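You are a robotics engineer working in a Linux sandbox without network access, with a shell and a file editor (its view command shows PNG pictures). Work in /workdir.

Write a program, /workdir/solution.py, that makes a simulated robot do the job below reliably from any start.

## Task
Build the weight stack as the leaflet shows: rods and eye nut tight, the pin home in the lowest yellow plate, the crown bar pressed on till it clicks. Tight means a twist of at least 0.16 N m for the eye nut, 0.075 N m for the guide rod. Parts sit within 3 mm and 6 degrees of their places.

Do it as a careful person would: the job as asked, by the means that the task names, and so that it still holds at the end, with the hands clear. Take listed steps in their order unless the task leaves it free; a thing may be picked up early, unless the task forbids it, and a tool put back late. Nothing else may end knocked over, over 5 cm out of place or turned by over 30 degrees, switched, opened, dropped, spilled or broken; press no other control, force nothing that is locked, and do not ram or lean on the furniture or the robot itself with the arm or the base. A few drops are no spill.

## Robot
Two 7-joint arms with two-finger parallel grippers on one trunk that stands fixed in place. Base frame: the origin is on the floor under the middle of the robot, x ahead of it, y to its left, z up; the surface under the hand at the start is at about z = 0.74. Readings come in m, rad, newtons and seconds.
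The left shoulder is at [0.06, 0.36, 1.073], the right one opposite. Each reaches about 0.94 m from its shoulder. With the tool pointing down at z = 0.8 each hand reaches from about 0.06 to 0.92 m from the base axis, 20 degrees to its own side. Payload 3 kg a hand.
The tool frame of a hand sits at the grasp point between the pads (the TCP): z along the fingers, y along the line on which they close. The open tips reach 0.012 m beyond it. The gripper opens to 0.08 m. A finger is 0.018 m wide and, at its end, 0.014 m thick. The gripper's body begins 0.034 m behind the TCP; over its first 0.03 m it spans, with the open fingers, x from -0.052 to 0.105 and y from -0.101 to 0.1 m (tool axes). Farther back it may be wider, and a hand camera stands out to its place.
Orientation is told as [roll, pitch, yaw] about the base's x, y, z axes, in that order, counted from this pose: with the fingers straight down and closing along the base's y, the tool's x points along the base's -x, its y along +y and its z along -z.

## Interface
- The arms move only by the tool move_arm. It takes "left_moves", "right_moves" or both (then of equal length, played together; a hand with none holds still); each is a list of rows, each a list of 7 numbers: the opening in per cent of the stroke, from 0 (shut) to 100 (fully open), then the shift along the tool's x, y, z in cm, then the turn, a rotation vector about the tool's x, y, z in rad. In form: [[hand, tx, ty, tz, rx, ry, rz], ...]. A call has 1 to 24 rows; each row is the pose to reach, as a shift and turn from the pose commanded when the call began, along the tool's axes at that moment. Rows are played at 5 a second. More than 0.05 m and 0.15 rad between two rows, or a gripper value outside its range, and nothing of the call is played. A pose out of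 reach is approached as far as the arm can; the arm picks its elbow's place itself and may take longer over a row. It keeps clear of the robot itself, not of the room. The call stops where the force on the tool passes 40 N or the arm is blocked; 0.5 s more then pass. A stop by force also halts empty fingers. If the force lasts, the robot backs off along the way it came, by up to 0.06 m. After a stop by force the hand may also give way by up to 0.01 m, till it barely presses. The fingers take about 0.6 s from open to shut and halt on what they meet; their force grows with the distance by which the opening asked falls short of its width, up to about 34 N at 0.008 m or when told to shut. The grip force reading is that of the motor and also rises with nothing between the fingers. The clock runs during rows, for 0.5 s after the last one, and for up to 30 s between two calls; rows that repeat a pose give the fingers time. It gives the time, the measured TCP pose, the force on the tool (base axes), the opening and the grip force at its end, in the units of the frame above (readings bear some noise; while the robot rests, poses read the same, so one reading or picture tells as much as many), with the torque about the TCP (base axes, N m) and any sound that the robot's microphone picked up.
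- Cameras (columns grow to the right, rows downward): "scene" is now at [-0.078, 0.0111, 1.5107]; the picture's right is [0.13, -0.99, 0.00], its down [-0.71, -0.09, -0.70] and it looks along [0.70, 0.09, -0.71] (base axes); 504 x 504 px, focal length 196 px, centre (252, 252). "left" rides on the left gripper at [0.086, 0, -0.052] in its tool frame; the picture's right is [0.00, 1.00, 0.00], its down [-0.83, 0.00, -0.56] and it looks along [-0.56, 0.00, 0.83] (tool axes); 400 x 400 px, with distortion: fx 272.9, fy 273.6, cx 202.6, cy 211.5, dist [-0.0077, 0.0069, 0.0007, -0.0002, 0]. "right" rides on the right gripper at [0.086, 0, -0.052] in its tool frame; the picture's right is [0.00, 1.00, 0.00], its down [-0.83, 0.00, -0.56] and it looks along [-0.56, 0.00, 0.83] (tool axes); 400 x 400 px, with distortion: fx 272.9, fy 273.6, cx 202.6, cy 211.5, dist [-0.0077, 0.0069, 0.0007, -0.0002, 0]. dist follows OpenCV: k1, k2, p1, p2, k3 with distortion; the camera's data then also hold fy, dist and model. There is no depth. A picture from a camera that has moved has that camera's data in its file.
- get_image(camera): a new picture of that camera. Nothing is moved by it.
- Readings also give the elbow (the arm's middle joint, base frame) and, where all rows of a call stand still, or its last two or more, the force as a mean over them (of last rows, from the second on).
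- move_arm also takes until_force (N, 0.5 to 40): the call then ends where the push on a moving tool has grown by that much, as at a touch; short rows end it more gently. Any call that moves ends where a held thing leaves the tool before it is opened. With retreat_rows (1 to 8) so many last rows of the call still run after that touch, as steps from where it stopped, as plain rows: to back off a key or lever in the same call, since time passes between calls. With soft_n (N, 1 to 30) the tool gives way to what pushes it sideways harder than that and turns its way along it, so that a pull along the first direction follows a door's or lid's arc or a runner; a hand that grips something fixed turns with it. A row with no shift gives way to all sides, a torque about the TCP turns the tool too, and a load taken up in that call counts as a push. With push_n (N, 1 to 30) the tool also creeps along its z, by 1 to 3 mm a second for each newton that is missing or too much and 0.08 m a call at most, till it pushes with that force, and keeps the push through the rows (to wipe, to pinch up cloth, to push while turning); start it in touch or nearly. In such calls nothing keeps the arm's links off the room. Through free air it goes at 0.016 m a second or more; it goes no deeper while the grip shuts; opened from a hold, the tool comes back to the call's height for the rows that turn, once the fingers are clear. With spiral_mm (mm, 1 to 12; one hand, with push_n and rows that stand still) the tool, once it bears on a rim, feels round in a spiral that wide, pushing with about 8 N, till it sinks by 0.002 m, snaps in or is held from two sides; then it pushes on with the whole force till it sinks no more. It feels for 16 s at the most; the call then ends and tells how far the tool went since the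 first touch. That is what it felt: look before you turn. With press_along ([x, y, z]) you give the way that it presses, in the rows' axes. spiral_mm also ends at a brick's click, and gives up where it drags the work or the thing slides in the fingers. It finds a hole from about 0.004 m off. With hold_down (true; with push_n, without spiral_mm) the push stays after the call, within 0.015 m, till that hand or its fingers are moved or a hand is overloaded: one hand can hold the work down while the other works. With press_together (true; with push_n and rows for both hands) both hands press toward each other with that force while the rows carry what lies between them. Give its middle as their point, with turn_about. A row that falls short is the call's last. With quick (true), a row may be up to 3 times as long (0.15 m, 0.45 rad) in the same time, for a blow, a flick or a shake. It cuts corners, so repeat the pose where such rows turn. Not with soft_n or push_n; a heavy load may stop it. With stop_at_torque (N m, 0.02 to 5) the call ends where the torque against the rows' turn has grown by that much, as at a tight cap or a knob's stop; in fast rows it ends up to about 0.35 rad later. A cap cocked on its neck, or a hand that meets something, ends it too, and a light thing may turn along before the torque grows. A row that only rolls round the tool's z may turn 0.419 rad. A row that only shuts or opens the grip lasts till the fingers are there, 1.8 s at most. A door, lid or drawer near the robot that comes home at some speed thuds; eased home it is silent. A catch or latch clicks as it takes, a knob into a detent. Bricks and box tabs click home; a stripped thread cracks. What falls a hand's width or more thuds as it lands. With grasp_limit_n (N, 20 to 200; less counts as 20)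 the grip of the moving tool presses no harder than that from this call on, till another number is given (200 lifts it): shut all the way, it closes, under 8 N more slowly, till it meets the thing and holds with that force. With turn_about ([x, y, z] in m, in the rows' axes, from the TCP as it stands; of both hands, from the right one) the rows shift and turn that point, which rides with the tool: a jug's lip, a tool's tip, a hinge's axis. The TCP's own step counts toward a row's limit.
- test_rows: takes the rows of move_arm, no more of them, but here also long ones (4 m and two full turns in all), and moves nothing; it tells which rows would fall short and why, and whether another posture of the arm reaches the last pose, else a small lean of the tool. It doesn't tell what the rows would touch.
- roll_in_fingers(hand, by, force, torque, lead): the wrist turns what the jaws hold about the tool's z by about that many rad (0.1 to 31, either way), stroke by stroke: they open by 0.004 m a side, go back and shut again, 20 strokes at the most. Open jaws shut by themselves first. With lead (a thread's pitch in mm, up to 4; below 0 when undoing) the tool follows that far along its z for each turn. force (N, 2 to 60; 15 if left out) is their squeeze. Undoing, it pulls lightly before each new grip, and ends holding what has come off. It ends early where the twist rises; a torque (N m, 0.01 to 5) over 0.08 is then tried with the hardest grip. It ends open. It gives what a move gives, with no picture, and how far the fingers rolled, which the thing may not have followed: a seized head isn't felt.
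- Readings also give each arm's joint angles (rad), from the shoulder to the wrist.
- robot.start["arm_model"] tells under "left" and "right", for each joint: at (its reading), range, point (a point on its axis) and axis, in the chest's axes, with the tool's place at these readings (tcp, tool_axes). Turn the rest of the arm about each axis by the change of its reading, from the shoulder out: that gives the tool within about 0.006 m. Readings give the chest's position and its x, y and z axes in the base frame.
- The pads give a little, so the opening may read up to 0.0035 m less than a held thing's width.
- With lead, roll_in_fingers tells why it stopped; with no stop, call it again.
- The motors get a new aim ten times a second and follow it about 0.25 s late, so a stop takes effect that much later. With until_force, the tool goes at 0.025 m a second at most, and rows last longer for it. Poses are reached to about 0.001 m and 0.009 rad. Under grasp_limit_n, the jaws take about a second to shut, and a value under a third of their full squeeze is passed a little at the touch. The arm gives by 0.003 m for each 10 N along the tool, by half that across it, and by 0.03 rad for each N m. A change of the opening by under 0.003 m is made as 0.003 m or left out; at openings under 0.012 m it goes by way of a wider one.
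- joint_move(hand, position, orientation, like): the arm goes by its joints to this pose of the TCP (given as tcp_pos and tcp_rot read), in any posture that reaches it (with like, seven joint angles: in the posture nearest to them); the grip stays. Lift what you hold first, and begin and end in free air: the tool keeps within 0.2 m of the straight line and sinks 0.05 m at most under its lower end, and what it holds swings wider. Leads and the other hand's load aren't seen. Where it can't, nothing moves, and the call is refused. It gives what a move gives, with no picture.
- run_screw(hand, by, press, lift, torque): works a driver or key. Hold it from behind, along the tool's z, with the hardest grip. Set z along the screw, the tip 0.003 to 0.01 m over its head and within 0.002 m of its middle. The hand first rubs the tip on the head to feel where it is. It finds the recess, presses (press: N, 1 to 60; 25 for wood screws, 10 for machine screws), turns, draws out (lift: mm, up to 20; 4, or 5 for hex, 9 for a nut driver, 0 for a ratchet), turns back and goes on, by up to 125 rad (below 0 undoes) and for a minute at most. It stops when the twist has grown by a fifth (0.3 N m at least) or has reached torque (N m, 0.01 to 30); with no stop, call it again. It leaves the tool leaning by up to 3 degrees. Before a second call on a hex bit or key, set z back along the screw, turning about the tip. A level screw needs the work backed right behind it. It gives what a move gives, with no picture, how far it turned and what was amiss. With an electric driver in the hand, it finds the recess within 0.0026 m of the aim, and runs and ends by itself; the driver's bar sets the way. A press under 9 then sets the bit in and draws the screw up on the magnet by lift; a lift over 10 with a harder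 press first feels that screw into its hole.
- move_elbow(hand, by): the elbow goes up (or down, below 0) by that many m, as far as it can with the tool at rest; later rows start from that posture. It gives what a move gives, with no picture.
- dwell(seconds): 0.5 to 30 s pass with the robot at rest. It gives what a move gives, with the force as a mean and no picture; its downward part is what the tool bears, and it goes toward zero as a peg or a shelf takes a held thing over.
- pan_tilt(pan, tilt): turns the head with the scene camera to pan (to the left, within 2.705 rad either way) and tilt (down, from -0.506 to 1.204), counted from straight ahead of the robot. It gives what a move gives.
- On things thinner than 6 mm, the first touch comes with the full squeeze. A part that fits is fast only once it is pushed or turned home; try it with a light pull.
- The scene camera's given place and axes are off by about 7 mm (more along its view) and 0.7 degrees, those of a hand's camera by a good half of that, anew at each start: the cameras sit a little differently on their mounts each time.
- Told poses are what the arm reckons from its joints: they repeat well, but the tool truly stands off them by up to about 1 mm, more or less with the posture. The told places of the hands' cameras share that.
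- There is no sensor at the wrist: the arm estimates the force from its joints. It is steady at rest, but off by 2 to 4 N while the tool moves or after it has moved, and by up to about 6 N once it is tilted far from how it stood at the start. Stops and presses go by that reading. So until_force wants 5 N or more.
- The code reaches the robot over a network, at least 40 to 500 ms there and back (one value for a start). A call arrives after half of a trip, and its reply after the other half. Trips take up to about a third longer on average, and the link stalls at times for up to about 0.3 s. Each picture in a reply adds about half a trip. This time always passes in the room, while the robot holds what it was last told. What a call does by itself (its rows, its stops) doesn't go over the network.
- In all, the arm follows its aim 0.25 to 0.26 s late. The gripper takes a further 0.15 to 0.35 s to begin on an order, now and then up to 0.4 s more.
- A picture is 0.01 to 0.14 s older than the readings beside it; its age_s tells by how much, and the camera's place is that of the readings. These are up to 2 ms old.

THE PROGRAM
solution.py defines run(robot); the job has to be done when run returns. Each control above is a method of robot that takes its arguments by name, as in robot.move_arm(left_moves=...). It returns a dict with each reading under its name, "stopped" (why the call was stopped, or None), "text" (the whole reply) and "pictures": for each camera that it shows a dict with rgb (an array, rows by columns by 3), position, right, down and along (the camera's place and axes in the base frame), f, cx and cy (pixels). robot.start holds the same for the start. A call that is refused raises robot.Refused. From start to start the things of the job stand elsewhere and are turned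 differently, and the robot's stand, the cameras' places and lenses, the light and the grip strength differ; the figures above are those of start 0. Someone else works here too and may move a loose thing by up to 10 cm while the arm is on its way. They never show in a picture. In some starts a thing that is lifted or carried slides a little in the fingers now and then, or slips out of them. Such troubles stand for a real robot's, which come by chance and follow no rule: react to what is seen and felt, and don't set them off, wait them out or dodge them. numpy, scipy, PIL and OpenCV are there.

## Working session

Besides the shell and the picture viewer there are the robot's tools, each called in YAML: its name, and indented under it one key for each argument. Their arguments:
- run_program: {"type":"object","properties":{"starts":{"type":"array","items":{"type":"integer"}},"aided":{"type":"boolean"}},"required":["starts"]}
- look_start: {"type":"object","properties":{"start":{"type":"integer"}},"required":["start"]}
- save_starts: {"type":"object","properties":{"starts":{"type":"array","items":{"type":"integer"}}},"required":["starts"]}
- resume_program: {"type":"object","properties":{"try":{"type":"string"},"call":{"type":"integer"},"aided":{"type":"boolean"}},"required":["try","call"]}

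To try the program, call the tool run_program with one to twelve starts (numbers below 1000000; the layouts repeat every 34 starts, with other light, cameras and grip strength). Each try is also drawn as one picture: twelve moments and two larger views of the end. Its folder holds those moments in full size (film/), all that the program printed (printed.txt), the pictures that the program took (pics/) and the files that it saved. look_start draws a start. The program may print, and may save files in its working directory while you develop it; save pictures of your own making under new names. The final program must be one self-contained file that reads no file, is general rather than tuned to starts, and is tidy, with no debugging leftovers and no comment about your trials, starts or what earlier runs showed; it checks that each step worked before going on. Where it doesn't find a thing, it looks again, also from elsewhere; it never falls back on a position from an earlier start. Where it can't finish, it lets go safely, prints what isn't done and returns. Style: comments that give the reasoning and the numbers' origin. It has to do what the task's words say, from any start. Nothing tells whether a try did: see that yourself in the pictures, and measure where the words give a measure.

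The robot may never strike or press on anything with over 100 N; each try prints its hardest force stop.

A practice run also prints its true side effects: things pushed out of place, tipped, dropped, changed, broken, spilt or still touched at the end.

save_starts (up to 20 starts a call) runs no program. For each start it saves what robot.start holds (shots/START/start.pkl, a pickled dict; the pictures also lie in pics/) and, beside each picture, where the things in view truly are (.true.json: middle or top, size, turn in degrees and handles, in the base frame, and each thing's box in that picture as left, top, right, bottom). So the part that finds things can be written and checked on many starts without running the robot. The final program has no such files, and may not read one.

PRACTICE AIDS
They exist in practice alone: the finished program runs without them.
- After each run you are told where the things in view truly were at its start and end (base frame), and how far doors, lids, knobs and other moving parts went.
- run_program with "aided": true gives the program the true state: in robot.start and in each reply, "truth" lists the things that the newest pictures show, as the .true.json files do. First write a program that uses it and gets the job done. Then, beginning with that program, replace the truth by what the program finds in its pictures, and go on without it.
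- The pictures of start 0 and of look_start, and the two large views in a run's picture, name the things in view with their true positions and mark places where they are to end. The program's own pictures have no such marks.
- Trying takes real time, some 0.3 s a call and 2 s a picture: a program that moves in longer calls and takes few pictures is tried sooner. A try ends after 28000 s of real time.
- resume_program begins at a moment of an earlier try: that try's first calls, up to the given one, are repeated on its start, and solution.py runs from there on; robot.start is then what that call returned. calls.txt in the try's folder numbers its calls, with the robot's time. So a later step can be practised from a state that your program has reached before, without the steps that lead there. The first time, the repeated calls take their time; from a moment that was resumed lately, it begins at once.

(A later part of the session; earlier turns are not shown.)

```bash
cd /workdir; cat src/j_handling.py
```

```text
# ----------------------------------------------------------------------------------------------
# Fetching parts
# ----------------------------------------------------------------------------------------------
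class Handling(Bench):
    wanted = None, []  # the kind of part that is to be built in next, and the arms that reach its place

    def come_over(self, thing, grip):
        """Bring the hand over the grip and look. Returns the grip's pose as the part truly lies, or None."""
        arm, was = grip.arm, thing.T
        # Polished steel needs pictures from several sides, and an awkward grip may face away.
        awkward = thing.part is NUT or thing.askew or not grip.fitting
        views = self.look_round(thing.points()[:, :3].mean(0), 0.24 if thing.part is ROD else 0.18, 2) if awkward else []
        self.park(self.other(arm))
        arm.jaws(grip.opening)
        if self.reach(arm, [grip.hover @ grip.T]) is None:
            LOG("void", "no way", thing.kind)
            arm.failures.append(grip.T)
            return None
        if not self.confirm(thing, views + [arm.look()]):
            self.seek(thing)
            return None
        G = (pose(thing.p - was[:3, 3]) if thing.part is BUFFER and not thing.askew else thing.T @ inv(was)) @ grip.T
        space = self.space(arm, thing)
        above = space.straight(arm.q, grip.hover @ G, -0.002)
        if apart(G, grip.T) > 0.03 or above is None or space.straight(above, G, -0.002) is None:
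            LOG("void", thing.kind, apart(G, grip.T), above is None)
            arm.failures += [grip.T] * (apart(G, grip.T) < 0.004)
            return None
        return G

    def come_over_standing(self, thing, grip):
        """The same for a rod or the head plate. These are tall, so they take a picture from either side."""
        arm, views = grip.arm, []
        self.park(self.other(arm))
        arm.jaws(grip.opening)
        for y in (-0.04, 0.04):
            if self.reach(arm, [shift(z=0.07) @ grip.T @ shift(y=k * y) for k in (1, 0.5, 0)]) is not None:
                views.append(arm.look())
        ground = flat(*thing.p[:2], TABLE)
        beside = [t for t in self.fixed() if t.part in (HOLDER, STAND, ROD) and t is not thing and norm((t.p - thing.p)[:2]) < 0.07]
        if not views:
            arm.failures.append(grip.T)
            return None
        f = close_fit(Group(*[(t.part, inv(ground) @ t.T) for t in beside + [thing]]), ground, views, ON_TABLE, 0.003)
        own = close_fit(thing.part, f.T @ inv(ground) @ thing.T, views, [0.002] * 3 + [0.01, 0.01, 0.05], 0.002,
                        solids_of(beside))
        LOG("fixture", thing.kind, f.share, own.share, (own.T[:3, 3] - thing.p) * 1000, rotvec(inv(thing.T) @ own.T))
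        if own.share < 0.45:
            self.seek(thing)
            return None
        G = pose(own.T[:3, 3], rot(rotvec(own.T @ inv(thing.T)) * EZ)) @ pose(-thing.p) @ grip.T
        thing.T = own.T
        return G

    def pick(self, thing, grip):
        """Lift the part by that grip. False if it lay elsewhere, so that the plan is void."""
        arm = grip.arm
        G = self.come_over_standing(thing, grip) if thing.standing else self.come_over(thing, grip)
        if G is None:
            return False
        arm.settle(grip.hover @ G, 0.5 * MM)
        arm.way_out, thing.resting = arm.aim, thing.T
        # The holder is 48 mm deep, the stand's tube as long as the stem.
        lift = {ROD: 0.075, HEAD: 0.15}[thing.part] if thing.standing and not thing.upended else HOVER
        if not arm.feel(inv(grip.hover) @ arm.aim, 9) and arm.T[2, 3] > G[2, 3] + 0.002:
            arm.failures.append(grip.T)
            raise Trouble(f"the fingers met something beside the {thing.kind}")
        arm.take(thing, KINDS[thing.kind].squeeze)
        arm.check_hold()
        arm.leave(pose(lift / HOVER * grip.hover[:3, 3]) @ arm.aim)
        arm.check_hold()
        return True

    def finished_bench(self):
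        """The things that will be in the way once the stack stands."""
        stack = [Thing("rod", ROD, self.base.T @ T) for T in ROD_PLACES]
        stack.append(Thing("stack", Clutter([box((0.13, 0.036, 0.15), (0, 0, 0.084))]), self.base.T))
        return [t for t in self.fixed() if t.kind != "rod"] + stack

    def fitting_grip(self, thing, things, routed=True):
        """A grip by which the part can be built in, be it after passing it to the other hand."""
        kind, arms = self.wanted
        if thing.kind != kind:
            arms = self.arms
        elif thing.part in (ROD, HEAD) and not thing.standing:
            arms = [self.other(arm) for arm in arms]
        return plan_grip(arms, [g for g in grips(thing) if g.fitting], things, routed)

    def handy(self, thing, things):
        return self.fitting_grip(thing, things + [thing], False) is not None

    def free_places(self, thing, rest, away):
        """Poses on the table where the part would be in nobody's way, the nearest first."""
        base, wide = self.base.p, 0.1 * (thing.part in (ROD, HEAD))
        points, places = np.vstack([t.points() for t in self.around(thing)]), []
        for x, y in itertools.product(np.arange(max(self.kit[0] + 0.06, 0.33) + wide / 2, base[0] + 0.1, 0.025),
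                                      np.arange(self.kit[2], self.kit[3] - 0.06 - wide, 0.025)):
            # The lanes beside the base and before its middle are left to the hands that build.
            beside = abs(x - base[0]) < 0.1 + wide and abs(y - base[1]) < 0.25 + 3 * wide
            lane = beside or x > base[0] - 0.17 - 2 * wide and abs(y - base[1]) < 0.08 + wide
            crowding = any(np.hypot(x - p[0], y - p[1]) < 0.2 for p in away)
            places.append((np.hypot(x - thing.p[0], y - thing.p[1]) + lane + crowding + 0.5 * max(0, x - base[0] + 0.1), x, y))
        for _, x, y in sorted(places):
            near = points[np.hypot(points[:, 0] - x, points[:, 1] - y) < 0.13 + wide]
            for yaw in np.array([0, 4, 1, -1, 3, 5, 2, -2]) * np.pi / 4:
                T = flat(x, y, TABLE, yaw) @ rest
                if all((s.moved(T).distance(near[:, :3]) - near[:, 3]).min(initial=1) > 0.028 for s in thing.bulk):
                    yield T

    def put_aside(self, arm, away=()):
        """Lay down what the hand holds, well away from these places, where the right grip can take it again."""
        thing, later, early = arm.thing, self.finished_bench() + self.lying(), 0
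        if thing.part is HEAD and arm.holds_upright():
            rest = TRIPOD @ turn(z=np.pi * (arm.held[0, 0] > 0))  # the camera's end up
        elif thing.part is NUT and arm.holds_upright():
            rest = NUT_RESTS[0]
        else:  # the head plate's edge keeps its stem 12 mm off the table
            rest = shift(z=0.012 * (thing.part is HEAD)) @ inv(ground_of(thing.at(thing.resting))) @ thing.resting
        empty = Space(arm, self.around(), min(STROKE, arm.opening + 0.012))
        for choosy in (True, False):
            for T in itertools.islice(self.free_places(thing, rest, away), 500):
                G = T @ inv(arm.held)
                if empty.hand(G) < -0.002 or not any(empty.clearance(q) > -0.002 for q in arm.chain.postures(G)):
                    continue
                if choosy and not self.handy(thing.at(T), later) or self.reach(arm, [shift(z=HOVER) @ G]) is None:
                    continue
                arm.way_out = arm.aim
                down = arm.feel(G, 7) or arm.T[2, 3] < G[2, 3] + 0.006
                LOG("put aside", thing.kind, T[:3, 3], yaw_of(T), arm.T[2, 3] - G[2, 3], choosy)
                # If it touches too soon at a second place too, it hangs askew in the hand and is let down there.
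                if down or early:
                    arm.release(empty.opening)
                    thing.T, thing.lost = T, None if down else T[:3, 3]
                    arm.leave()
                    return None if down else self.seek(thing)
                early, away = True, [*away, T[:3, 3]]
                arm.leave()
                arm.failures += [shift(z=HOVER) @ G]
        raise Trouble(f"no place to lay down the {thing.kind}")

    def drag(self, thing, press, path):
        """Draw the part along the table under a fingertip: rubber on steel grips better than steel on wood."""
        arm = press.arm
        P = self.come_over(thing, press)
        if P is None:
            return
        arm.settle(press.hover @ P, 0.6 * MM)
        arm.way_out = arm.aim
        LOG("drag", thing.kind, arm.side, thing.p, path[-1][1][:3, 3], press.opening, press.T[:3, 2])
        if arm.feel(shift(z=0.004) @ P, 7) and arm.feel(shift(z=-0.006) @ P, 5, 0.0015):
            arm.failures.append(press.T)
            raise Trouble(f"the fingertip missed the {thing.kind}")
        start, poses = arm.aim, []
        for tool, _ in path:
            poses += ramp(poses[-1] if poses else start, pose(tool[:3, 3] - press.T[:3, 3]) @ start, 0.005)
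        arm.way_out, thing.lost = None, (thing.p + path[-1][1][:3, 3]) / 2
        try:
            arm.play(poses + poses[-1:], push_n=8, press_along=[float(v) for v in -start[2, :3]])
        finally:
            arm.failures.append(press.T)  # should the part not have moved, the next try is another one
            arm.by(HOVER * EZ)
        self.seek(thing)

    def topple(self, thing):
        """Push a part that has come to stand on an edge over onto its side. False if no hand can."""
        across = unit(thing.T[:3, 1 if thing.part in (PIN, HEAD) else 2] * (1, 1, 0))
        points = thing.points()[:, :3]
        top = points[points[:, 2] > thing.top - 0.008].mean(0)
        for way, pitch, yaw in itertools.product((across, -across), (0, 0.3), np.arange(4) * np.pi / 2):
            G = tool_pose(top + 0.008 * EZ - 0.04 * way, np.arctan2(way[1], way[0]) + yaw, pitch)
            push = plan_grip(self.arms, [Grip(G, (0.0,), 0, False)], self.around())
            if push is None:
                continue
            arm, end = push.arm, pose(0.055 * way) @ G
            if Space(arm, self.around(thing), 0.0).straight(arm.chain.inverse(G, push.above), end) is not None:
                self.park(self.other(arm))
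                arm.jaws(0.0)
                self.travel(arm, push.hover @ G)
                arm.way_out, thing.lost = arm.aim, thing.p
                if arm.feel(G, 7):
                    arm.feel(end, 10)
                arm.failures.append(G)
                arm.leave(push.hover @ arm.aim)
                self.seek(thing)
                return True
        return False

    def shift_part(self, thing, away=()):
        """One move that makes the part easier to take, or takes it away from these places. False if there is none."""
        grip = None if thing.standing else plan_grip(self.arms, grips(thing), self.around())
        if grip:
            if self.pick(thing, grip):
                self.put_aside(grip.arm, away)
            return True
        neighbours = sorted((t for t in self.lying() if t is not thing and len(away) < 2), key=lambda t: norm(t.p - thing.p))
        grip = plan_grip(self.arms, grips(thing), self.fixed() + [thing])
        for t in neighbours if grip else []:
            q = grip.arm.chain.inverse(grip.T, grip.above)
            if Space(grip.arm, [t], grip.opening).clearance(q) < 0 and self.shift_part(t, [*away, thing.p]):
                return True
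        if thing.upended:
            return self.topple(thing)
        plan = plan_drag(self.arms, thing, self.around(thing), self.kit)
        if neighbours and (plan is None or not plan[2]):
            free = plan_drag(self.arms, thing, self.fixed(), self.kit)
            for t in neighbours if free and (plan is None or free[2]) else []:
                points = t.points()[:, :3]
                in_path = any(s.distance(points).min() < 0.012 for _, T in free[1] for s in thing.at(T).solids())
                in_hand = any(Space(free[0].arm, [t], free[0].opening).hand(G) < 0 for G in (free[0].T, free[1][-1][0]))
                if (in_path or in_hand) and self.shift_part(t, [*away, thing.p]):
                    return True
        if plan:
            self.drag(thing, *plan[:2])
        return plan is not None

    def clear_site(self):
        """Move away now those parts near the base that the stack would shut in."""
        passed = []
        for _ in range(30):
            later = self.finished_bench()
            shut_in = [t for t in self.lying() if t not in passed and abs(t.p[1] - self.base.p[1]) < 0.29]
            for thing in sorted(shut_in, key=lambda t: t.p[0]):
                if self.handy(thing, later) or not self.shift_part(thing):
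                    passed.append(thing)
                else:
                    break
            else:
                return

    def set_head_aside(self, parts):
        """In its stand the head plate bars the way to what lies far behind it."""
        for head in self.loose("head"):
            behind = [t.p for t in parts if t is not head and norm((t.p - head.p)[:2]) < 0.25]
            grip = plan_grip(self.arms, grips(head), self.around()) if behind and head.T[2, 2] > 0.9 else None
            if grip:
                if self.pick(head, grip):
                    self.put_aside(grip.arm, behind)
                return True
        return False

    def fetch(self, kind, goal):
        """The arm that now holds a part of this kind, by a grip fit for building it in at goal."""
        over = tool_pose((*goal[:2, 3], self.base.p[2] + 0.32))  # as high as the hand goes over the rods
        shortest = min(arm.chain.stretch(over) for arm in self.arms)
        self.wanted = kind, [arm for arm in self.arms if arm.chain.stretch(over) <= max(0.985, shortest)]
        for arm in self.arms:
            if arm.thing and arm.thing.kind == kind:
                return arm
        fruitless = 0
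        for _ in range(16):
            parts = sorted(self.loose(kind), key=lambda t: (t.standing, not t.askew, norm(t.p - self.base.p)))
            for thing in parts:
                grip = self.fitting_grip(thing, self.around())
                if grip:
                    if self.pick(thing, grip):
                        return grip.arm
                    break
            else:
                if not any(self.shift_part(thing) for thing in parts) and not self.set_head_aside(parts):
                    if fruitless == 2:
                        break
                    self.resurvey((-0.07, 0.06)[fruitless])
                    fruitless += 1
        raise Hopeless(f"no {kind} can be " + ("reached" if self.loose(kind) else "found"))
```

```bash
cd /workdir; cat src/k_fitting.py
```

```text
# ----------------------------------------------------------------------------------------------
# Lining a held part up with its place, and seeing whether it got there
# ----------------------------------------------------------------------------------------------
class Fitting(Handling):
    latest = None  # the newest picture of the stack
    drift = 0.0  # how far that showed the base plate from where it was known to be

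    def anchor(self, views, marks, near, hidden_by=()):
        """Move the views together so that they show the marks just where these are known to be.

        What is then measured in them is relative to the marks, and free of the arm's own error.
        Returns the move from where the marks are known to be to where the arm finds them.
        """
        pivot = pose(near)
        group = Group(*[(t.part, inv(pivot) @ t.T) for t in marks])
        solids = solids_of(t for t in self.built() if all(t.T is not m.T for m in marks)) + list(hidden_by)
        f = close_fit(group, pivot, views, [0.002] * 3 + [0.002, 0.002, 0.01], 0.003, solids)
        LOG("anchor", f.share, f.count, (f.T[:3, 3] - near) * 1000, rotvec(f.T), f.spread[:3] * 1000)
        # The joints between plates of one colour do not show, nor the base's edges in the stack's shadow.
        if f.share < {PLATE: 0.25, BASE: 0.35}.get(marks[0].part, 0.45):
            raise Trouble("the stack is not seen where it stood")
        for view in views:
            view.cam, view.tool = pivot @ inv(f.T) @ view.cam, pivot @ inv(f.T) @ view.tool
        return f.T @ inv(pivot)

    def regard(self, arm, views, shape=None, rolling=0.01):
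        """Measure how the part sits in the hand. Between the pads it can slide and swing, and a round one roll."""
        thing, G = arm.thing, arm.T
        in_hand, solids = Group((shape or thing.part, arm.held)), solids_of(self.built())
        solids += [s.moved(G) for s in finger_solids(arm.opening)]
        slid = search(in_hand, G, views[0], {0: span(0.008, MM), 2: span(0.008, MM), 4: span(0.42, 0.03)}, solids)[0]
        fits = [close_fit(in_hand, P, views, (0.003, 0.001, 0.003, rolling, 0.05, 0.01), 0.002, solids) for P in (G, slid)]
        f = fits[1] if fits[1].share > fits[0].share + 0.05 else fits[0]
        LOG("regard", thing.kind, f.share, f.count, (inv(G) @ f.T)[:3, 3] * 1000, rotvec(inv(G) @ f.T), f.spread[:3] * 1000, f.spread[3:], fits[0].share)
        if f.share < 0.4:
            raise Trouble(f"the {thing.kind} is not seen in the hand")
        arm.held = inv(G) @ f.T @ arm.held

    def line_up(self, arm, marks, mouth, target, distance, zeniths, shape=None):
        """Measure the held part against the marks: by its own hand's camera, and by the other's from across."""
        helper, hand = self.other(arm), arm.solids()
        load, views = [s.moved(arm.T) for s in arm.load], [arm.look()]
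        found = self.anchor(views, marks, mouth, load)
        view = self.look_at(helper, target, distance, zeniths, -helper.sign * np.array([1.2, 1.0, 1.9, 0.8, 1.4]), hand)
        if view:
            self.anchor([view], marks, mouth, hand + load)
            views.insert(0, view)
        self.regard(arm, views, shape)
        self.park(helper)
        return found

    def meeting_place(self, arm):
        """Bring the held part upright to where the other hand can come down on it. Returns that hand's grip."""
        helper, thing, space = self.other(arm), arm.thing, self.space(arm)
        poses = []
        for back, y, z, yaw in itertools.product((0.12, 0.2), (0, -0.1, 0.1), (1.0, 0.93), np.arange(16) * np.pi / 8):
            G = pose((self.base.p[0] - back, arm.sign * y, z), rot(yaw * EZ) @ arm.held[:3, :3].T)
            poses.append((G[:3, 2] @ (-0.5, arm.sign, 0), len(poses), G))  # the fingers point across and ahead
        for _, _, G in sorted(poses):
            for q in arm.chain.postures(G, (0, 1.5, -1.5)) if not arm.shuns(G) and space.hand(G) >= 0 else []:
                if q[5] < 0.35 or space.clearance(q) < 0:
                    continue
                there = thing.at(G @ arm.held)
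                grip = plan_grip([helper], top_grips(there), self.around() + [arm.bare(q), there], least=-0.004)
                way = grip and space.route(arm.q, q)
                if way:
                    self.follow(arm, way, G)
                    return inv(there.T) @ grip.T, grip.opening
        raise Trouble(f"no room to pass the {thing.kind} over")

    def pass_over(self, arm):
        """A part that lay on its side is turned upright, and the other hand takes it from above."""
        helper, thing = self.other(arm), arm.thing
        self.park(helper, arm)
        on_part, opening = self.meeting_place(arm)
        arm.check_hold()
        top = apply(arm.T @ arm.held @ on_part, 0.02 * EZ)
        outward = np.arctan2(*(top - helper.chain.points[1])[1::-1])
        view = self.look_at(helper, top, 0.2, (0.9, 0.6, 1.2), outward + np.array([0, 0.5, -0.5, 1, -1]), arm.solids())
        views = [view] if view else []
        if views:
            self.regard(arm, views, rolling=0.05)
        helper.jaws(opening)
        self.travel(helper, arm.T @ arm.held @ on_part @ shift(z=-HOVER - 0.005))
        self.regard(arm, [helper.look()] + views, rolling=0.05)
        thing.T = arm.T @ arm.held
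        helper.settle(thing.T @ on_part @ shift(z=-0.03))
        helper.way_out = helper.aim
        if not helper.feel(helper.aim @ shift(z=0.03), 7):
            raise Trouble(f"the fingers met something beside the {thing.kind}")
        arm.way_out = arm.aim @ shift(z=-0.06)
        helper.take(thing)
        helper.check_hold()
        arm.thing = None
        arm.jaws(arm.opening + 0.014)
        arm.leave()
        helper.leave()
        self.park(arm)
        helper.check_hold()
        return helper

    def sink(self, arm, G, way=-EZ, force=6):
        """Move the held part along `way` until the tool is as far as G. At a rim, feel round for the hole."""
        for _ in range(3):
            if arm.feel(pose(way * ((G[:3, 3] - arm.aim[:3, 3]) @ way)) @ arm.aim, force, 0.003):
                return
            if (G[:3, 3] - arm.T[:3, 3]) @ way < MM:
                return
            LOG("caught", arm.thing.kind, arm.T[:3, 3] - G[:3, 3], arm.force)
            arm.play([arm.aim] * 2, push_n=7, spiral_mm=3, press_along=[float(v) for v in way @ arm.aim[:3, :3]])
        raise Trouble(f"the {arm.thing.kind} does not find its hole")

    def poke(self, arm, G, tip):
        """How far below G the tool gets before the held part meets something."""
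        arm.by((G[2, 3] - arm.aim[2, 3]) * EZ)
        arm.settle(G, point=tip)
        arm.feel(shift(z=-0.016) @ arm.aim, 5, 0.002)
        return G[2, 3] - arm.T[2, 3]

    def find_thread(self, arm, G, tip, rim):
        """Lower the part from G into the thread's lead-in, which is 3.5 mm deeper than the `rim`.

        The lead-in takes a part from about 1.2 mm off. After a miss, places round about are tried.
        """
        for radius, count in ((0, 1), (0.0018, 6), (0, 1), (0.0034, 12)):
            # The part can swing between the pads, so it is likeliest to be off along the tool's x.
            for a in sorted(np.arange(count) * 2 * np.pi / count, key=lambda a: abs(np.sin(a))):
                depth = self.poke(arm, pose(radius * unit(rot(a * EZ) @ G[:3, 0] * (1, 1, 0))) @ G, tip)
                if 0.5 * MM < depth - rim < 2.8 * MM:  # it may be on the lead-in's slope
                    arm.feel(shift(z=-0.005) @ arm.aim, 5, 0.001)
                LOG("poke", arm.thing.kind, radius, a, (depth - rim) * 1000, (G[2, 3] - arm.T[2, 3] - rim) * 1000, arm.force)
                if G[2, 3] - arm.T[2, 3] - rim > 2.2 * MM:
                    return
                rim = min(rim, depth)
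        raise Trouble(f"the {arm.thing.kind} does not find its thread")

    def start_thread(self, arm, angle):
        """Turn the part in under a light push. A light pull then tells whether the thread has caught."""
        axis, start = pose((arm.T @ arm.held)[:3, 3]), shift(z=-0.002) @ arm.aim
        arm.play([axis @ turn(z=-a) @ inv(axis) @ start for a in np.linspace(0, angle, int(angle / 0.1) + 2)])
        arm.by((arm.T[2, 3] - arm.aim[2, 3]) * EZ, hold=1)
        z = arm.T[2, 3]
        free = arm.feel(shift(z=0.005) @ arm.aim, 5, 0.001)
        LOG("pull", arm.thing.kind, free, (arm.T[2, 3] - z) * 1000, arm.force)
        if free:
            raise Trouble(f"the {arm.thing.kind}'s thread has not caught")
        arm.thing.entered = True

    def grasp(self, arm, thing, G, opening, away):
        """Shut the jaws on a part that is in the stack already, coming from `away`."""
        if apart(arm.aim, G) > 0.08:
            arm.leave()
            self.park(self.other(arm))
            arm.jaws(opening)
            self.travel(arm, pose(away) @ G, pose(1.5 * away) @ G)
        arm.way_out, arm.grip = pose(away) @ G, opening
        if not arm.feel(G, 8):
            raise Trouble(f"the fingers met something beside the {thing.kind}")
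        arm.take(thing)
        arm.check_hold()

    def inspect(self, goal, yaw):
        """A picture of that place in the stack, from before it and to one side."""
        height = goal[2, 3] - self.base.p[2]
        for arm in sorted(self.free_arms(goal[:3, 3]), key=lambda arm: norm(arm.T[:3, 3] - goal[:3, 3])):
            self.park(self.other(arm))
            view = self.look_at(arm, goal[:3, 3] - 0.35 * height * EZ, 0.17 + 0.5 * height, (1.0, 0.8, 0.6),
                                arm.sign * (yaw + np.array([0, 0.3, -0.3, 0.6])), through=self.built())
            if view:
                return view
        raise Trouble("no clear view of the stack")

    def locate(self, thing, goal, view):
        """The part's pose at its place or on the way in, as the picture shows it; None if it does not."""
        solids = solids_of(self.built())
        try:
            found = self.anchor([view], [self.base] + self.built("rod"), goal[:3, 3], thing.at(goal).solids())
        except Trouble:
            self.drift = np.inf
            return None
        self.drift = apart(found @ self.base.T, self.base.T)
        # Its hole or its rods leave the part one way to go, so a single picture tells how far it is.
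        if thing.part is PIN:
            play, starts = (0.003, 0.5 * MM, 0.7 * MM, 0, 0.05, 0.03), list(self.hanging_pin(goal, view, solids)[:3])
        else:
            highest = 0.013 if thing.part in (ROD, NUT) else ROD_PLACES[0][2, 3] + self.base.p[2] - goal[2, 3]
            play = (0.4 * MM, 0.4 * MM, 0.003, 0.01, 0.02, 0.1 if thing.part is NUT else 0.01)
            starts = [search(thing.part, goal @ turn(z=a), view, {2: np.arange(0, highest, MM)}, solids)[0]
                      for a in np.arange(0, np.pi, 0.2 if thing.part is NUT else 4)]
        fits = [close_fit(thing.part, T, [view], play, 0.002, solids) for T in [thing.T] + starts]
        f = fits[0] if fits[0].share > 0.7 else max(fits, key=lambda f: f.share)
        LOG("locate", thing.kind, f.share, f.count, (inv(goal) @ f.T)[:3, 3] * 1000, rotvec(inv(goal) @ f.T), f.spread[:3] * 1000, fits[0].share)
        return f.T if f.share > 0.5 else None

    def hanging_pin(self, goal, view, solids):
        """Poses that the pin may have part way in, the likeliest first: it swings about its hole's mouth."""
        mouth = goal @ shift(x=0.011)
        poses = [mouth @ turn(z=yaw) @ turn(y=-droop) @ shift(x=-0.011 - out) for out in np.arange(0, 0.035, 0.002)
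                 for droop in np.arange(0, 0.02 + 12 * out, 0.03) for yaw in span(8 * out, 0.04)]
        return best_poses(PIN, goal @ shift(x=-0.015), np.array(poses), view, solids)

    def sits(self, thing, goal, view=None):
        """Whether the part is seen at its place. In doubt, look again from two more sides."""
        seen, way = None, goal[:3, 0] if thing.part is PIN else -EZ
        for yaw in [None] * (view is not None) + [-0.6, 0.4]:
            self.latest = view if yaw is None else self.inspect(goal, yaw)
            T = self.locate(thing, goal, self.latest)
            if T is not None and (goal[:3, 3] - T[:3, 3]) @ way < 2 * MM:
                thing.T = pose(goal[:3, 3], T[:3, :3]) if thing.part is NUT else goal
                return True
            seen = seen if T is None else T
        thing.T, thing.entered = (thing.T, False) if seen is None else (seen, True)
        return False
```

```bash
cd /workdir; sed -n 1,260p src/l_steps.py
```

```text
# ----------------------------------------------------------------------------------------------
# The leaflet's steps
# ----------------------------------------------------------------------------------------------
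# The tool's yaw from the rods' line within which the hand's body sinks between the rods.
WINDOW = 0.87
# With the tool leaning back the wrist would be stretched straight. Rolled about the pin, it stays bent.
PIN_ROLL = 0.35


def pin_pose(arm, goal, out):
    """The tool's pose with the held pin so far out of its place."""
    return goal @ shift(x=-out) @ turn(x=PIN_ROLL * arm.sign) @ inv(arm.held)


class Builder(Fitting):
    """Each step has two halves: entering the part, and driving it home. The second can be repeated."""

    free_strokes = 0  # half turns that the nut can still make before it may seat

    def rods_yaw(self, arm):
        """The tool's yaw along the rods' line, the camera on the arm's own side: the wrist's range lies about that."""
        return wrap(yaw_of(self.base.T) + arm.sign * np.pi / 2, np.pi) - arm.sign * np.pi / 2

    def enter_rod(self, arm, goal):
        foot = apply(goal, -(ROD_LENGTH - 0.011) * EZ)  # the mouth of the hole

        def upright(height):
            """The tool's pose with the rod upright and its end so high over the mouth."""
            P = arm.aim @ arm.held
            return frame(foot + (ROD_LENGTH + height) * EZ, EZ, P[:3, 0]) @ inv(arm.held)

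        self.travel(arm, *[pose(foot + 0.025 * EZ - R @ apply(arm.held, -ROD_LENGTH * EZ), R)
                           for R in (rot(a * EZ) @ DOWN for a in (0, 0.5, -0.5))])
        arm.way_out = arm.aim
        arm.check_hold()
        self.regard(arm, [arm.look()])
        arm.settle(upright(0.01), MM)
        self.line_up(arm, [self.base] + self.built("rod"), foot, foot + 0.04 * EZ, 0.22, (1.0, 0.8))
        # Pictures tell the height of the rod's end least well, so that is felt on the plate beside the hole.
        tip = apply(arm.held, -ROD_LENGTH * EZ)
        rim = self.poke(arm, pose(0.011 * unit((self.base.p - foot) * (1, 1, 0))) @ upright(0.008), tip)
        LOG("rim", (rim - 0.008) * 1000)
        self.find_thread(arm, upright(0.011 - rim), tip, 0.003)
        room = arm.q[6] - arm.chain.low[6] if arm is self.left else arm.chain.high[6] - arm.q[6]
        self.start_thread(arm, min(2.6, room - 0.2))
        rod = arm.thing
        arm.release(0.035)
        rod.T = shift(z=0.007) @ goal

    def tighten_rod(self, arm, rod, goal):
        """The rod may have swung in the hand, so it is taken anew with the tool along it."""
        yaw = yaw_of(arm.T) - np.pi if norm(arm.T[:3, 3] - rod.p) < 0.05 else 0
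        self.grasp(arm, rod, tool_pose(rod.p - 0.024 * EZ, yaw), 0.035, 0.06 * EZ)
        arm.thing, rod.T = None, goal
        # 0.13 N m leaves a margin over the task's 0.075. The thread takes six turns, a call about three.
        if not any(arm.roll(31, 0.13) for _ in range(4)):
            raise Trouble("the rod does not come tight")
        arm.jaws(0.035)
        arm.leave()

    def thread(self, arm, goal, entry, depth):
        """Set the held part over the rods, `entry` above its place. Returns the tool's pose `depth` lower."""
        thing, rods = arm.thing, self.built("rod")
        spins = np.arange(16) * np.pi / 8 if thing.part is BUFFER else (0, np.pi)
        places = [shift(z=entry) @ goal @ turn(z=a) for a in spins]
        bare = Space(arm, self.around(), arm.opening + 0.014)

        def sides(P):
            """Two poses 80 mm apart over the rods, drawn in where the arm's length asks for it."""
            pairs = ([shift(z=0.055) @ P @ inv(arm.held) @ shift(y=middle + y) for y in (0.04, -0.04)]
                     for middle in (0, 0.02, -0.02, 0.04, -0.04))
            return next((pair for pair in pairs if all(arm.chain.postures(T) for T in pair)), [])

        def sinks(P):
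            return bare.hand(shift(z=-depth) @ P @ inv(arm.held)) >= -0.003

        self.park(self.other(arm))
        # The camera goes to the arm's own side, which leaves the other side to the other hand.
        for P in sorted(places, key=lambda P: -arm.sign * (P @ inv(arm.held))[1, 0]):
            if sinks(P) and self.reach(arm, sides(P)[:1]) is not None:
                break
        else:
            raise Trouble(f"no way to bring the {thing.kind} over the rods")
        arm.play([arm.aim])
        arm.check_hold()
        views, hidden = [arm.look()], []
        self.regard(arm, views)
        if not sinks(P) or not sides(P):
            raise Trouble(f"the {thing.kind} has swung too far in the hand")
        for k, T in enumerate(sides(P)):
            if apart(arm.aim, T) > 0.004:
                arm.go(T, hold=2)
                views[k:] = [arm.look()]
            hidden += [s.moved(arm.T) for s in arm.load]
        arm.check_hold()
        self.anchor(views, [Thing("rod", ROD_TOP, t.T) for t in rods], np.append(goal[:2, 3], rods[0].p[2]), hidden)
        self.regard(arm, views[1:])
        G = P @ inv(arm.held)
        arm.go(shift(z=0.02) @ G, 0.02, hold=0)
        arm.way_out = arm.aim
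        arm.settle(G, point=apply(arm.held, -0.131 * EZ * (thing.part is HEAD)))
        return shift(z=-depth) @ G

    def enter_on_rods(self, arm, goal):
        """A plate or buffer goes from 10 mm over the rods' tops to well down their shafts."""
        self.sink(arm, self.thread(arm, goal, self.built("rod")[0].p[2] + 0.010 - goal[2, 3], 0.041))
        arm.thing.entered = True

    def enter_head(self, arm, goal):
        # The stem's end, 131 mm down, enters the stack before the plate meets the rods.
        self.sink(arm, self.thread(arm, goal, 0.127, 0.067))
        arm.thing.entered = True

    def let_slide(self, arm, thing, goal):
        """A rubber buffer is left to slide down its rod; if it has stuck, it is led down."""
        if not arm.thing:
            return self.hand_down(arm, thing, goal)
        arm.release(0.04)
        thing.T = goal
        arm.leave(shift(z=0.07) @ arm.aim)

    def hand_down(self, arm, thing, goal):
        """The hand from above cannot follow a plate down the rods, so the other takes it by its end."""
        helper, reach = self.other(arm), 0.058
        if thing.part is BUFFER:
            helper, reach = self.left if goal[1, 3] > self.base.p[1] else self.right, 0.008
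        if arm.thing:
            thing.T = arm.T @ arm.held
        else:
            self.park(self.other(helper))
        outward, helper.grip = goal[:3, 0] * np.sign(goal[1, 0]) * helper.sign, 0.05
        space = Space(helper, self.around(thing) + [self.other(helper).bare()], helper.grip)
        for lean in (0.26, 0.17, 0.08):
            G = frame(thing.p + reach * outward + 0.004 * EZ, -np.cos(lean) * outward - np.sin(lean) * EZ, EZ)
            if space.hand(G) >= -0.003 and self.reach(helper, [pose(0.07 * outward) @ G]) is not None:
                break
        else:
            raise Trouble(f"the {helper.side} hand cannot get at the {thing.kind}")
        helper.way_out = helper.aim
        helper.go(G, 0.015)
        helper.jaws(KINDS["buffer"].squeeze * (thing.part is BUFFER))
        LOG("helper grip", helper.opening, helper.squeeze, helper.force)
        if arm.thing:
            arm.release(0.05)
            arm.leave(shift(z=0.08) @ arm.aim)
        # Down to 3 mm over its place, or as far as the table lets the hand go.
        space, q, drop = Space(helper, self.around(thing), 0.05), helper.q, 0
        while drop < thing.p[2] - goal[2, 3] - 0.0045:
            q = helper.chain.inverse(shift(z=-drop - 0.003) @ G, q)
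            if q is None or space.clearance(q) < -0.002:
                break
            drop += 0.003
        helper.way_out, thing.T = None, goal
        try:
            helper.feel(shift(z=-drop) @ helper.aim, 14)
            LOG("lowered", helper.T[2, 3] - 0.004 - goal[2, 3], helper.force)
        finally:
            helper.jaws(0.05)
            helper.by(0.07 * outward + 0.02 * EZ, hold=1)
        return helper.look()

    def slide_pin(self, arm, goal):
        """Slide the held pin in as far as the hand's body allows. True if that is all the way; else it is let go."""
        pin, space = arm.thing, Space(arm, self.around(), 0.034)
        outs = np.arange(0, 0.025, MM)
        out = next((d for d in outs if space.hand(pin_pose(arm, goal, d)) >= -0.002), outs[-1])
        LOG("slide pin", out)
        self.sink(arm, pin_pose(arm, goal, max(out, 0.003)), goal[:3, 0])
        pin.entered = True
        if out > MM:
            arm.release(0.034)
            # Its knob droops by the play in the hole, much less once the tip has reached the far wall.
            pin.T = goal @ shift(x=0.011) @ turn(y=-np.interp(out, (0.012, 0.018), (0.04, 0.13))) @ shift(x=-0.011 - out)
        return out <= MM

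    def enter_pin(self, arm, goal):
        self.park(self.other(arm))
        self.travel(arm, pin_pose(arm, goal, 0.065), pin_pose(arm, goal, 0.08))
        arm.way_out = arm.aim
        arm.check_hold()
        arm.settle(pin_pose(arm, goal, 0.05), MM)
        hole = apply(goal, 0.011 * EX)
        self.line_up(arm, self.built("red", "yellow", "green"), hole, apply(goal, -0.012 * EX), 0.22, (1.1, 0.9))
        arm.settle(pin_pose(arm, goal, 0.042), point=apply(arm.held, PIN_TIP * EX))
        self.slide_pin(arm, goal)

    def push_pin(self, arm, pin, goal):
        """Taken anew and leaning back by 32 degrees, the hand can follow the knob right up to the plate."""
        way = goal[:3, 0]

        def short(T):
            return (goal[:3, 3] - T[:3, 3]) @ way

        for _ in range(3):
            if not arm.thing:
                axis = pin.T[:3, 0]
                pin.T = frame(pin.p, EZ - axis[2] * axis, axis) @ turn(x=PIN_ROLL * arm.sign)
                G = pin.T @ tool_pose((-0.015, 0, 0.005), 0, -0.55 + max(0, axis[2] - 0.07))
                self.grasp(arm, pin, G, 0.034, 0.02 * EZ - 0.05 * way)
                arm.settle(pin_pose(arm, goal, short(pin.T)))
            if self.slide_pin(arm, goal):
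                break
        else:
            raise Trouble("the hand cannot follow the pin home")
        for force in (8, 14, 20):
            arm.feel(pose(way * (short(arm.aim @ arm.held) + 0.012)) @ arm.aim, force, 0.002)
            LOG("pin push", ((arm.T @ arm.held)[:3, 3] - goal[:3, 3]) * 1000, arm.force)
            if force > 8 and short(arm.T @ arm.held) < 0.002:
                break
        arm.release(0.034)
        pin.T = goal
        arm.leave()

    def enter_nut(self, arm, goal):
        """The thread takes six turns: begun at this angle, the ring comes home inside the window."""
        nut, mouth, rods = arm.thing, goal[:3, 3] + 0.012 * EZ, self.rods_yaw(arm)

        def upright(height, yaw):
            P = frame(goal[:3, 3] + height * EZ, EZ, (tool_pose(mouth, rods + yaw) @ arm.held)[:3, 0])
            return P @ inv(arm.held)

        self.park(self.other(arm))
        self.travel(arm, *[upright(height, arm.sign * np.pi / 2) for height in (0.06, 0.075, 0.09)])
        arm.way_out = arm.aim
        arm.check_hold()
        arm.settle(upright(0.018, arm.sign * np.pi / 2), MM)
        found = self.line_up(arm, self.built("head", "rod"), mouth, mouth, 0.25, (1.25, 1.05), NUT_COLLAR)
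        # On the stud's top the nut is 11 mm above its place.
        self.find_thread(arm, upright(0.014, 0.25), apply(arm.held, -COLLAR * EZ), 0.003)
        self.start_thread(arm, 0.25 + WINDOW)
        nut.T, self.free_strokes = flat(*apply(found, goal[:3, 3]), rods - WINDOW), 11

    def tighten_nut(self, arm, nut, goal):
        """Half a turn at a time, since the jaws can only hold the ring by its flat sides.

        Over the rods the hand's body lets the pads reach just the ring's top. That runs the nut down,
        but the final twist wants the deeper grip that the window between the rods allows.
        """
        rods, top, stud = self.rods_yaw(arm), self.built("rod")[0].p[2], np.append(nut.p[:2], goal[2, 3])

        def hand(yaw, depth):
            return tool_pose((*stud[:2], top - depth), rods + yaw)

        def swing(start, end, depth, step):
            arm.play([hand(a, depth) for a in np.linspace(start, end, int(abs(end - start) / step) + 2)])

        def hand_yaw():
            return wrap(yaw_of(arm.T) - np.pi - rods)

        def take_ring(yaw, depth):
            arm.way_out = hand(yaw, 0.005)
            arm.jaws(0.016)
            swing(hand_yaw(), yaw, 0.017, 0.4)
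            if not arm.feel(hand(yaw, depth), 8, 0.004):
                raise Trouble("the fingers came down on the nut's ring")
            arm.jaws(0)
            LOG("ring", yaw, arm.opening, arm.force, (arm.T[:3, 3] - goal[:3, 3]) * 1000, arm.q[6])
            if not 0.004 < arm.opening < 0.012:
                raise Trouble("the fingers missed the nut's ring")
```

```bash
cd /workdir; sed -n 261,460p src/l_steps.py; cat dbg.py
```

```text
        if not arm.thing:
            self.park(*self.arms)
            arm.jaws(0.016)
            self.travel(arm, hand(0, 0.005), hand(0.2, 0.005))
        arm.thing, tight = None, 0
        for _ in range(22):
            yaw = (yaw_of(nut.T) - rods + WINDOW - 0.2) % np.pi - WINDOW + 0.2
            inside = yaw < WINDOW + 0.05
            if not tight:
                take_ring(yaw, 0.040 if inside and not self.free_strokes else 0.0315)
            if self.free_strokes:
                self.free_strokes -= 1
                swing(yaw, -WINDOW, 0.0315, 0.25)
            else:
                # 0.22 N m leaves a margin over the task's 0.16. The pads wind up, so it is asked for twice.
                by = 0.2 if tight else min(1.5, yaw + WINDOW if inside else yaw - WINDOW)
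                tight = tight + 1 if arm.roll(by, 0.22) else 0
                LOG("roll", yaw, by, hand_yaw(), tight, arm.opening, arm.T[2, 3] - top)
            nut.T = flat(*stud, rods + hand_yaw())
            if tight == 2:
                arm.jaws(0.016)
                arm.leave(shift(z=0.07) @ arm.aim)
                return
        raise Trouble("the nut does not come tight")

    def enter_crown(self, arm, goal):
        self.left.clicked = self.right.clicked = False
        # It rests on the spigots' catches 2 mm above its place.
        self.sink(arm, self.thread(arm, goal, 0.015, 0.011))
        arm.thing.entered = True

    def press_crown(self, arm, crown, goal):
        if not arm.thing:
            self.grasp(arm, crown, tool_pose(crown.p + 0.004 * EZ, self.rods_yaw(arm)), 0.05, 0.05 * EZ)
        for force in (8, 15, 22, 28, 34, 34):
            clicked = self.left.clicked or self.right.clicked  # one more push after the click makes sure of both rods
            # The arm gives by half a millimetre for each newton.
            arm.feel(shift(z=goal[2, 3] - 0.022 - (arm.aim @ arm.held)[2, 3]) @ arm.aim, force, 0.0015)
            LOG("crown push", ((arm.T @ arm.held)[:3, 3] - goal[:3, 3]) * 1000, arm.force)
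            if clicked:
                break
        else:
            raise Trouble("the crown bar does not click")
        arm.release(0.05)
        crown.T = goal
        arm.leave(shift(z=0.05) @ arm.aim)

    def lose(self, thing):
        thing.lost, thing.entered = thing.p, False
        if thing.part in (ROD, HEAD):  # it may have dropped back into its fixture
            thing.T = thing.resting

    def clear_hands(self):
        """Get the hands out of tight places, letting go of what is in its hole or is not held well."""
        def let_go(arm):
            thing = arm.thing
            if thing and not thing.entered and thing is not self.other(arm).thing:
                thing.T, arm.thing = arm.T @ arm.held, None
                self.lose(thing)
            arm.release(min(STROKE, arm.opening + 0.012))

        for arm in self.arms:
            arm.play([arm.aim])
            if not arm.thing and arm.squeeze > 2 or arm.thing and (arm.thing.entered or not arm.holds()):
                let_go(arm)
        if self.left.thing and self.left.thing is self.right.thing:
            let_go(self.right if self.left.holds_upright() else self.left)
        for arm in sorted(self.arms, key=lambda arm: arm.thing is not None):
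            if not arm.leave(until_force=15):
                let_go(arm)
                arm.leave()

    def recover(self, kind=None, thing=None, place=HERE):
        """After trouble: empty the hands, and find again what they have lost."""
        self.clear_hands()
        goal = self.base.T @ place
        # What slipped over its place may well have gone in.
        if thing and thing.lost is not None and norm((thing.lost - goal[:3, 3])[:2]) < 0.03:
            thing.lost, thing.entered, thing.T = None, True, goal
        for arm in self.arms:
            if arm.thing and not (arm.thing.kind == kind and arm.thing.part in (ROD, HEAD) and arm.holds_upright()):
                self.put_aside(arm)
        self.park(*self.arms)
        for lost in [t for t in self.things if t.lost is not None]:
            self.seek(lost)
        for fallen in self.lying():
            if fallen.kind != kind and fallen.askew and norm(fallen.p - self.base.p) < 0.2 and fallen in self.things:
                self.shift_part(fallen)

    def step(self, kind, place, enter, drive, thing=None):
        """Build in a part of this kind, or go on with the given one."""
        troubled = thing is not None
        for _ in range(10):
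            try:
                if troubled:
                    self.recover(kind, thing, place)
                if self.drift > 0.003 or troubled:
                    self.drift = 0.0
                    self.follow_base()
                goal = self.base.T @ place
                if troubled and thing and thing.entered:
                    if self.sits(thing, goal) and drive in (self.hand_down, self.let_slide):
                        break
                    if not thing.entered:
                        self.lose(thing)
                        self.seek(thing)
                if thing and thing.entered:
                    arm = self.free_arms(goal[:3, 3])[0]
                else:
                    arm = self.fetch(kind, goal)
                    thing = arm.thing
                    if thing.part in (ROD, HEAD, NUT) and not arm.holds_upright():
                        arm = self.pass_over(arm)
                    enter(arm, goal)
                if self.sits(thing, goal, drive(arm, thing, goal)):
                    break
                thing.entered = True
                raise Trouble("it is not seen at its place")
            except Trouble as trouble:
                LOG("TROUBLE", kind, trouble)
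                print(f"{kind}: {trouble}; trying again")
                troubled = True
        else:
            raise Hopeless(f"the {kind} could not be put in its place")
        thing.built = True

    def keep_pin_home(self):
        """Nothing holds the pin in its hole, so it is looked at again in each later picture of the stack."""
        goal = self.base.T @ PIN_PLACE
        for pin in self.built("pin"):
            pin.built = False
            try:
                pin.built = self.sits(pin, goal, self.latest)
            except Trouble as trouble:
                print(f"looking at the pin: {trouble}")
            if not pin.built:
                print("the pin is not seen home any more")
                pin.entered = True
                self.step("pin", PIN_PLACE, self.enter_pin, self.push_pin, pin)

    def plan(self):
        steps = [("rod", T, self.enter_rod, self.tighten_rod) for T in ROD_PLACES]
        steps += [("buffer", T, self.enter_on_rods, self.let_slide) for T in LOW_BUFFERS]
        steps += [(colour, T, self.enter_on_rods, self.hand_down) for colour, T in zip(COLOURS, PLATE_PLACES)]
        steps += [("head", HEAD_PLACE, self.enter_head, self.hand_down), ("pin", PIN_PLACE, self.enter_pin, self.push_pin),
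                  ("nut", NUT_PLACE, self.enter_nut, self.tighten_nut)]
        steps += [("buffer", T, self.enter_on_rods, self.let_slide) for T in HIGH_BUFFERS]
        return steps + [("crown", CROWN_PLACE, self.enter_crown, self.press_crown)]

    def prepare(self):
        for troubled in range(6):
            try:
                if troubled:
                    self.recover()
                return self.clear_site()
            except Trouble as trouble:
                LOG("TROUBLE", trouble)
                print(f"clearing the site: {trouble}; trying again")

    def rack_rod(self, arm):
        """Put an upright rod back into the free hole of its holder."""
        holes = [self.all("holder")[0].T @ T for T in RACKED]
        hole = max(holes, key=lambda T: min((norm(t.p - T[:3, 3]) for t in self.loose("rod")), default=0))
        G = frame(hole[:3, 3], EZ, (arm.aim @ arm.held)[:3, 0]) @ inv(arm.held)
        arm.way_out = self.travel(arm, shift(z=0.07) @ G)
        self.sink(arm, shift(z=0.002) @ G)
        arm.release(0.035)
        arm.leave()

    def wind_up(self):
        """Leave nothing in the hands, and the hands clear of everything."""
        for _ in range(3):
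            try:
                self.clear_hands()
                for arm in (arm for arm in self.arms if arm.thing):
                    self.rack_rod(arm) if arm.thing.part is ROD and arm.holds_upright() else self.put_aside(arm)
                return self.park(*self.arms)
            except Trouble as trouble:
                print(f"clearing the hands: {trouble}")


def run(robot):
    builder = Builder(robot)
    try:
        builder.survey()
        builder.prepare()
        for step in builder.plan():
            builder.step(*step)
            builder.keep_pin_home()
    except (Hopeless, Trouble) as reason:
        print(f"Giving up: {reason}.")
    builder.wind_up()
    undone = [f"{n} x {k.name}" for k in KINDS.values() if (n := k.count - len(builder.built(k.name)))]
    print("Not built in: " + ", ".join(undone) if undone else "The weight stack is built.")

import pickle, time, traceback, glob, os
np.set_printoptions(precision=4,suppress=True,linewidth=250)
class Counting:
    def __init__(s,r): s.r=r; s.n=0; s.t=0; s.last_move=0; s.start=r.start; s.Refused=r.Refused; s.truth=None
    def __getattr__(s,k):
        f=getattr(s.r,k)
        def g(**kw):
            s.n+=1; out=f(**kw); s.t=out.get('t',s.t)
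            if k!='get_image': s.last_move=s.n
            t=out['text']
            if out.get('stopped') or k=='roll_in_fingers' or any(w in t for w in('out of reach','leant','blocked','heard','went since')):
                ex=[l for l in t.split('\n') if not l.startswith(('left_','right_','chest','head','t:')) and 'joints allow' not in l]
                LOG('   !!',k,' | '.join(ex).replace("the force on the tool changed by as much as was asked; the commanded pose now lies on the row's line, as far along as the tool got",'touch')[:330])
            if 'passed its limit' in t and RESUME: raise KeyError('force stop')
            return out
        return g
ROBOT=None; LOGF=None
def LOG(*a):
    global LOGF
    if ROBOT is None: return print(*a)
    if LOGF is None: LOGF=open('log.txt','a')
    f=lambda x: np.array2string(np.asarray(x),precision=4 if np.abs(x).max()<.3 else 3 if np.abs(x).max()<1.5 else 1,suppress_small=True) if isinstance(x,np.ndarray) and x.size else f'{x:.4g}' if isinstance(x,float) else str(x)
    LOGF.write(f'[{ROBOT.n} {ROBOT.t:.0f}s v{NV[0]-1}] '+' '.join(map(f,a))+'\n'); LOGF.flush()
NV=[0]
_look=Arm.look
def _dlook(s):
    v=_look(s); d={k:x for k,x in v.__dict__.items() if k in('told','cam','tool','opening','f','c','dist','size','wood')}
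    d|={'side':s.side,'T':s.T,'rgb':v.rgb,'classes':None,'held':s.held if s.thing else None,'kind':s.thing and s.thing.kind}
    pickle.dump(d,open(f'v{NV[0]:03d}.pkl','wb')); NV[0]+=1; return v
Arm.look=_dlook
PARTS=dict(base=BASE,head=HEAD,stand=STAND,holder=HOLDER,rod=ROD)|{k:v.part for k,v in KINDS.items()}
def dump_things(things): return [(t.kind,t.T,t.built,[(s.T,s.half,s.round) for s in t.part.solids] if t.kind in('clutter','wall') else None) for t in things]
def load_things(L):
    out=[]
    for k,T,b,so in L:
        t=Thing(k,Clutter([Solid(*x) for x in so]) if so else PARTS[k],T); t.built=t.entered=b; out.append(t)
    return out
def checkpoint(b,k):
    for a in b.arms: a.play([a.aim])
    d=dict(step=k,call=ROBOT.n,things=dump_things(b.things),kit=b.kit,start=START,arms=[dict(fix=a.fix,bias=a.bias,wood=a.wood,grip=a.grip,aim=a.aim) for a in b.arms])
    pickle.dump(d,open(f'ck{k+2:02d}.pkl','wb')); LOG('=== checkpoint',k+2,'call',ROBOT.n,'cpu %.0f'%time.process_time(),'q3',b.left.q[2],b.right.q[2])
def restore(robot,path):
    global START
    d=pickle.load(open(path,'rb')); START=d['start']; now=robot.start
    robot.start=dict(START)|{k:v for k,v in now.items() if k!='arm_model'}
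    b=Builder(robot); robot.n=d['call']
    b.things=load_things(d['things']); b.base=b.all('base')[0]; b.kit=d['kit']
    for a,x in zip(b.arms,d['arms']): a.__dict__.update(x); a.read(now)
    return b,d['step']
def run(robot):
    global ROBOT,START
    ROBOT=Counting(robot)
    try:
        if RESUME: b,k0=restore(ROBOT,RESUME)
        else:
            START={k:v for k,v in robot.start.items() if k not in('pictures','truth')}
            b=Builder(ROBOT); b.survey(); k0=-1
            LOG('found',[(t.kind,*map(float,t.p[:2].round(3))) for t in b.things],'missing',[k.name for k in KINDS.values() if len(b.all(k.name))<k.count],'bias',b.left.bias*1000)
            checkpoint(b,-1)
        if 'exp' in globals():
            for a in b.arms: a.aim=a.T; a.grip=a.opening
            k0=exp(b)
        if k0<0: b.prepare(); k0=0; checkpoint(b,0)
        for k,s in enumerate(b.plan()):
            if k>=k0 and k<STOP: LOG('--- step',k,s[0]); b.step(*s); b.keep_pin_home(); checkpoint(b,k+1)
        b.wind_up(); print('done',ROBOT.n,'calls',ROBOT.t,'s')
    except Exception as e:
        LOG(traceback.format_exc()); print('FAILED',repr(e)[:200])
        if isinstance(e,Hopeless): b.wind_up()
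```

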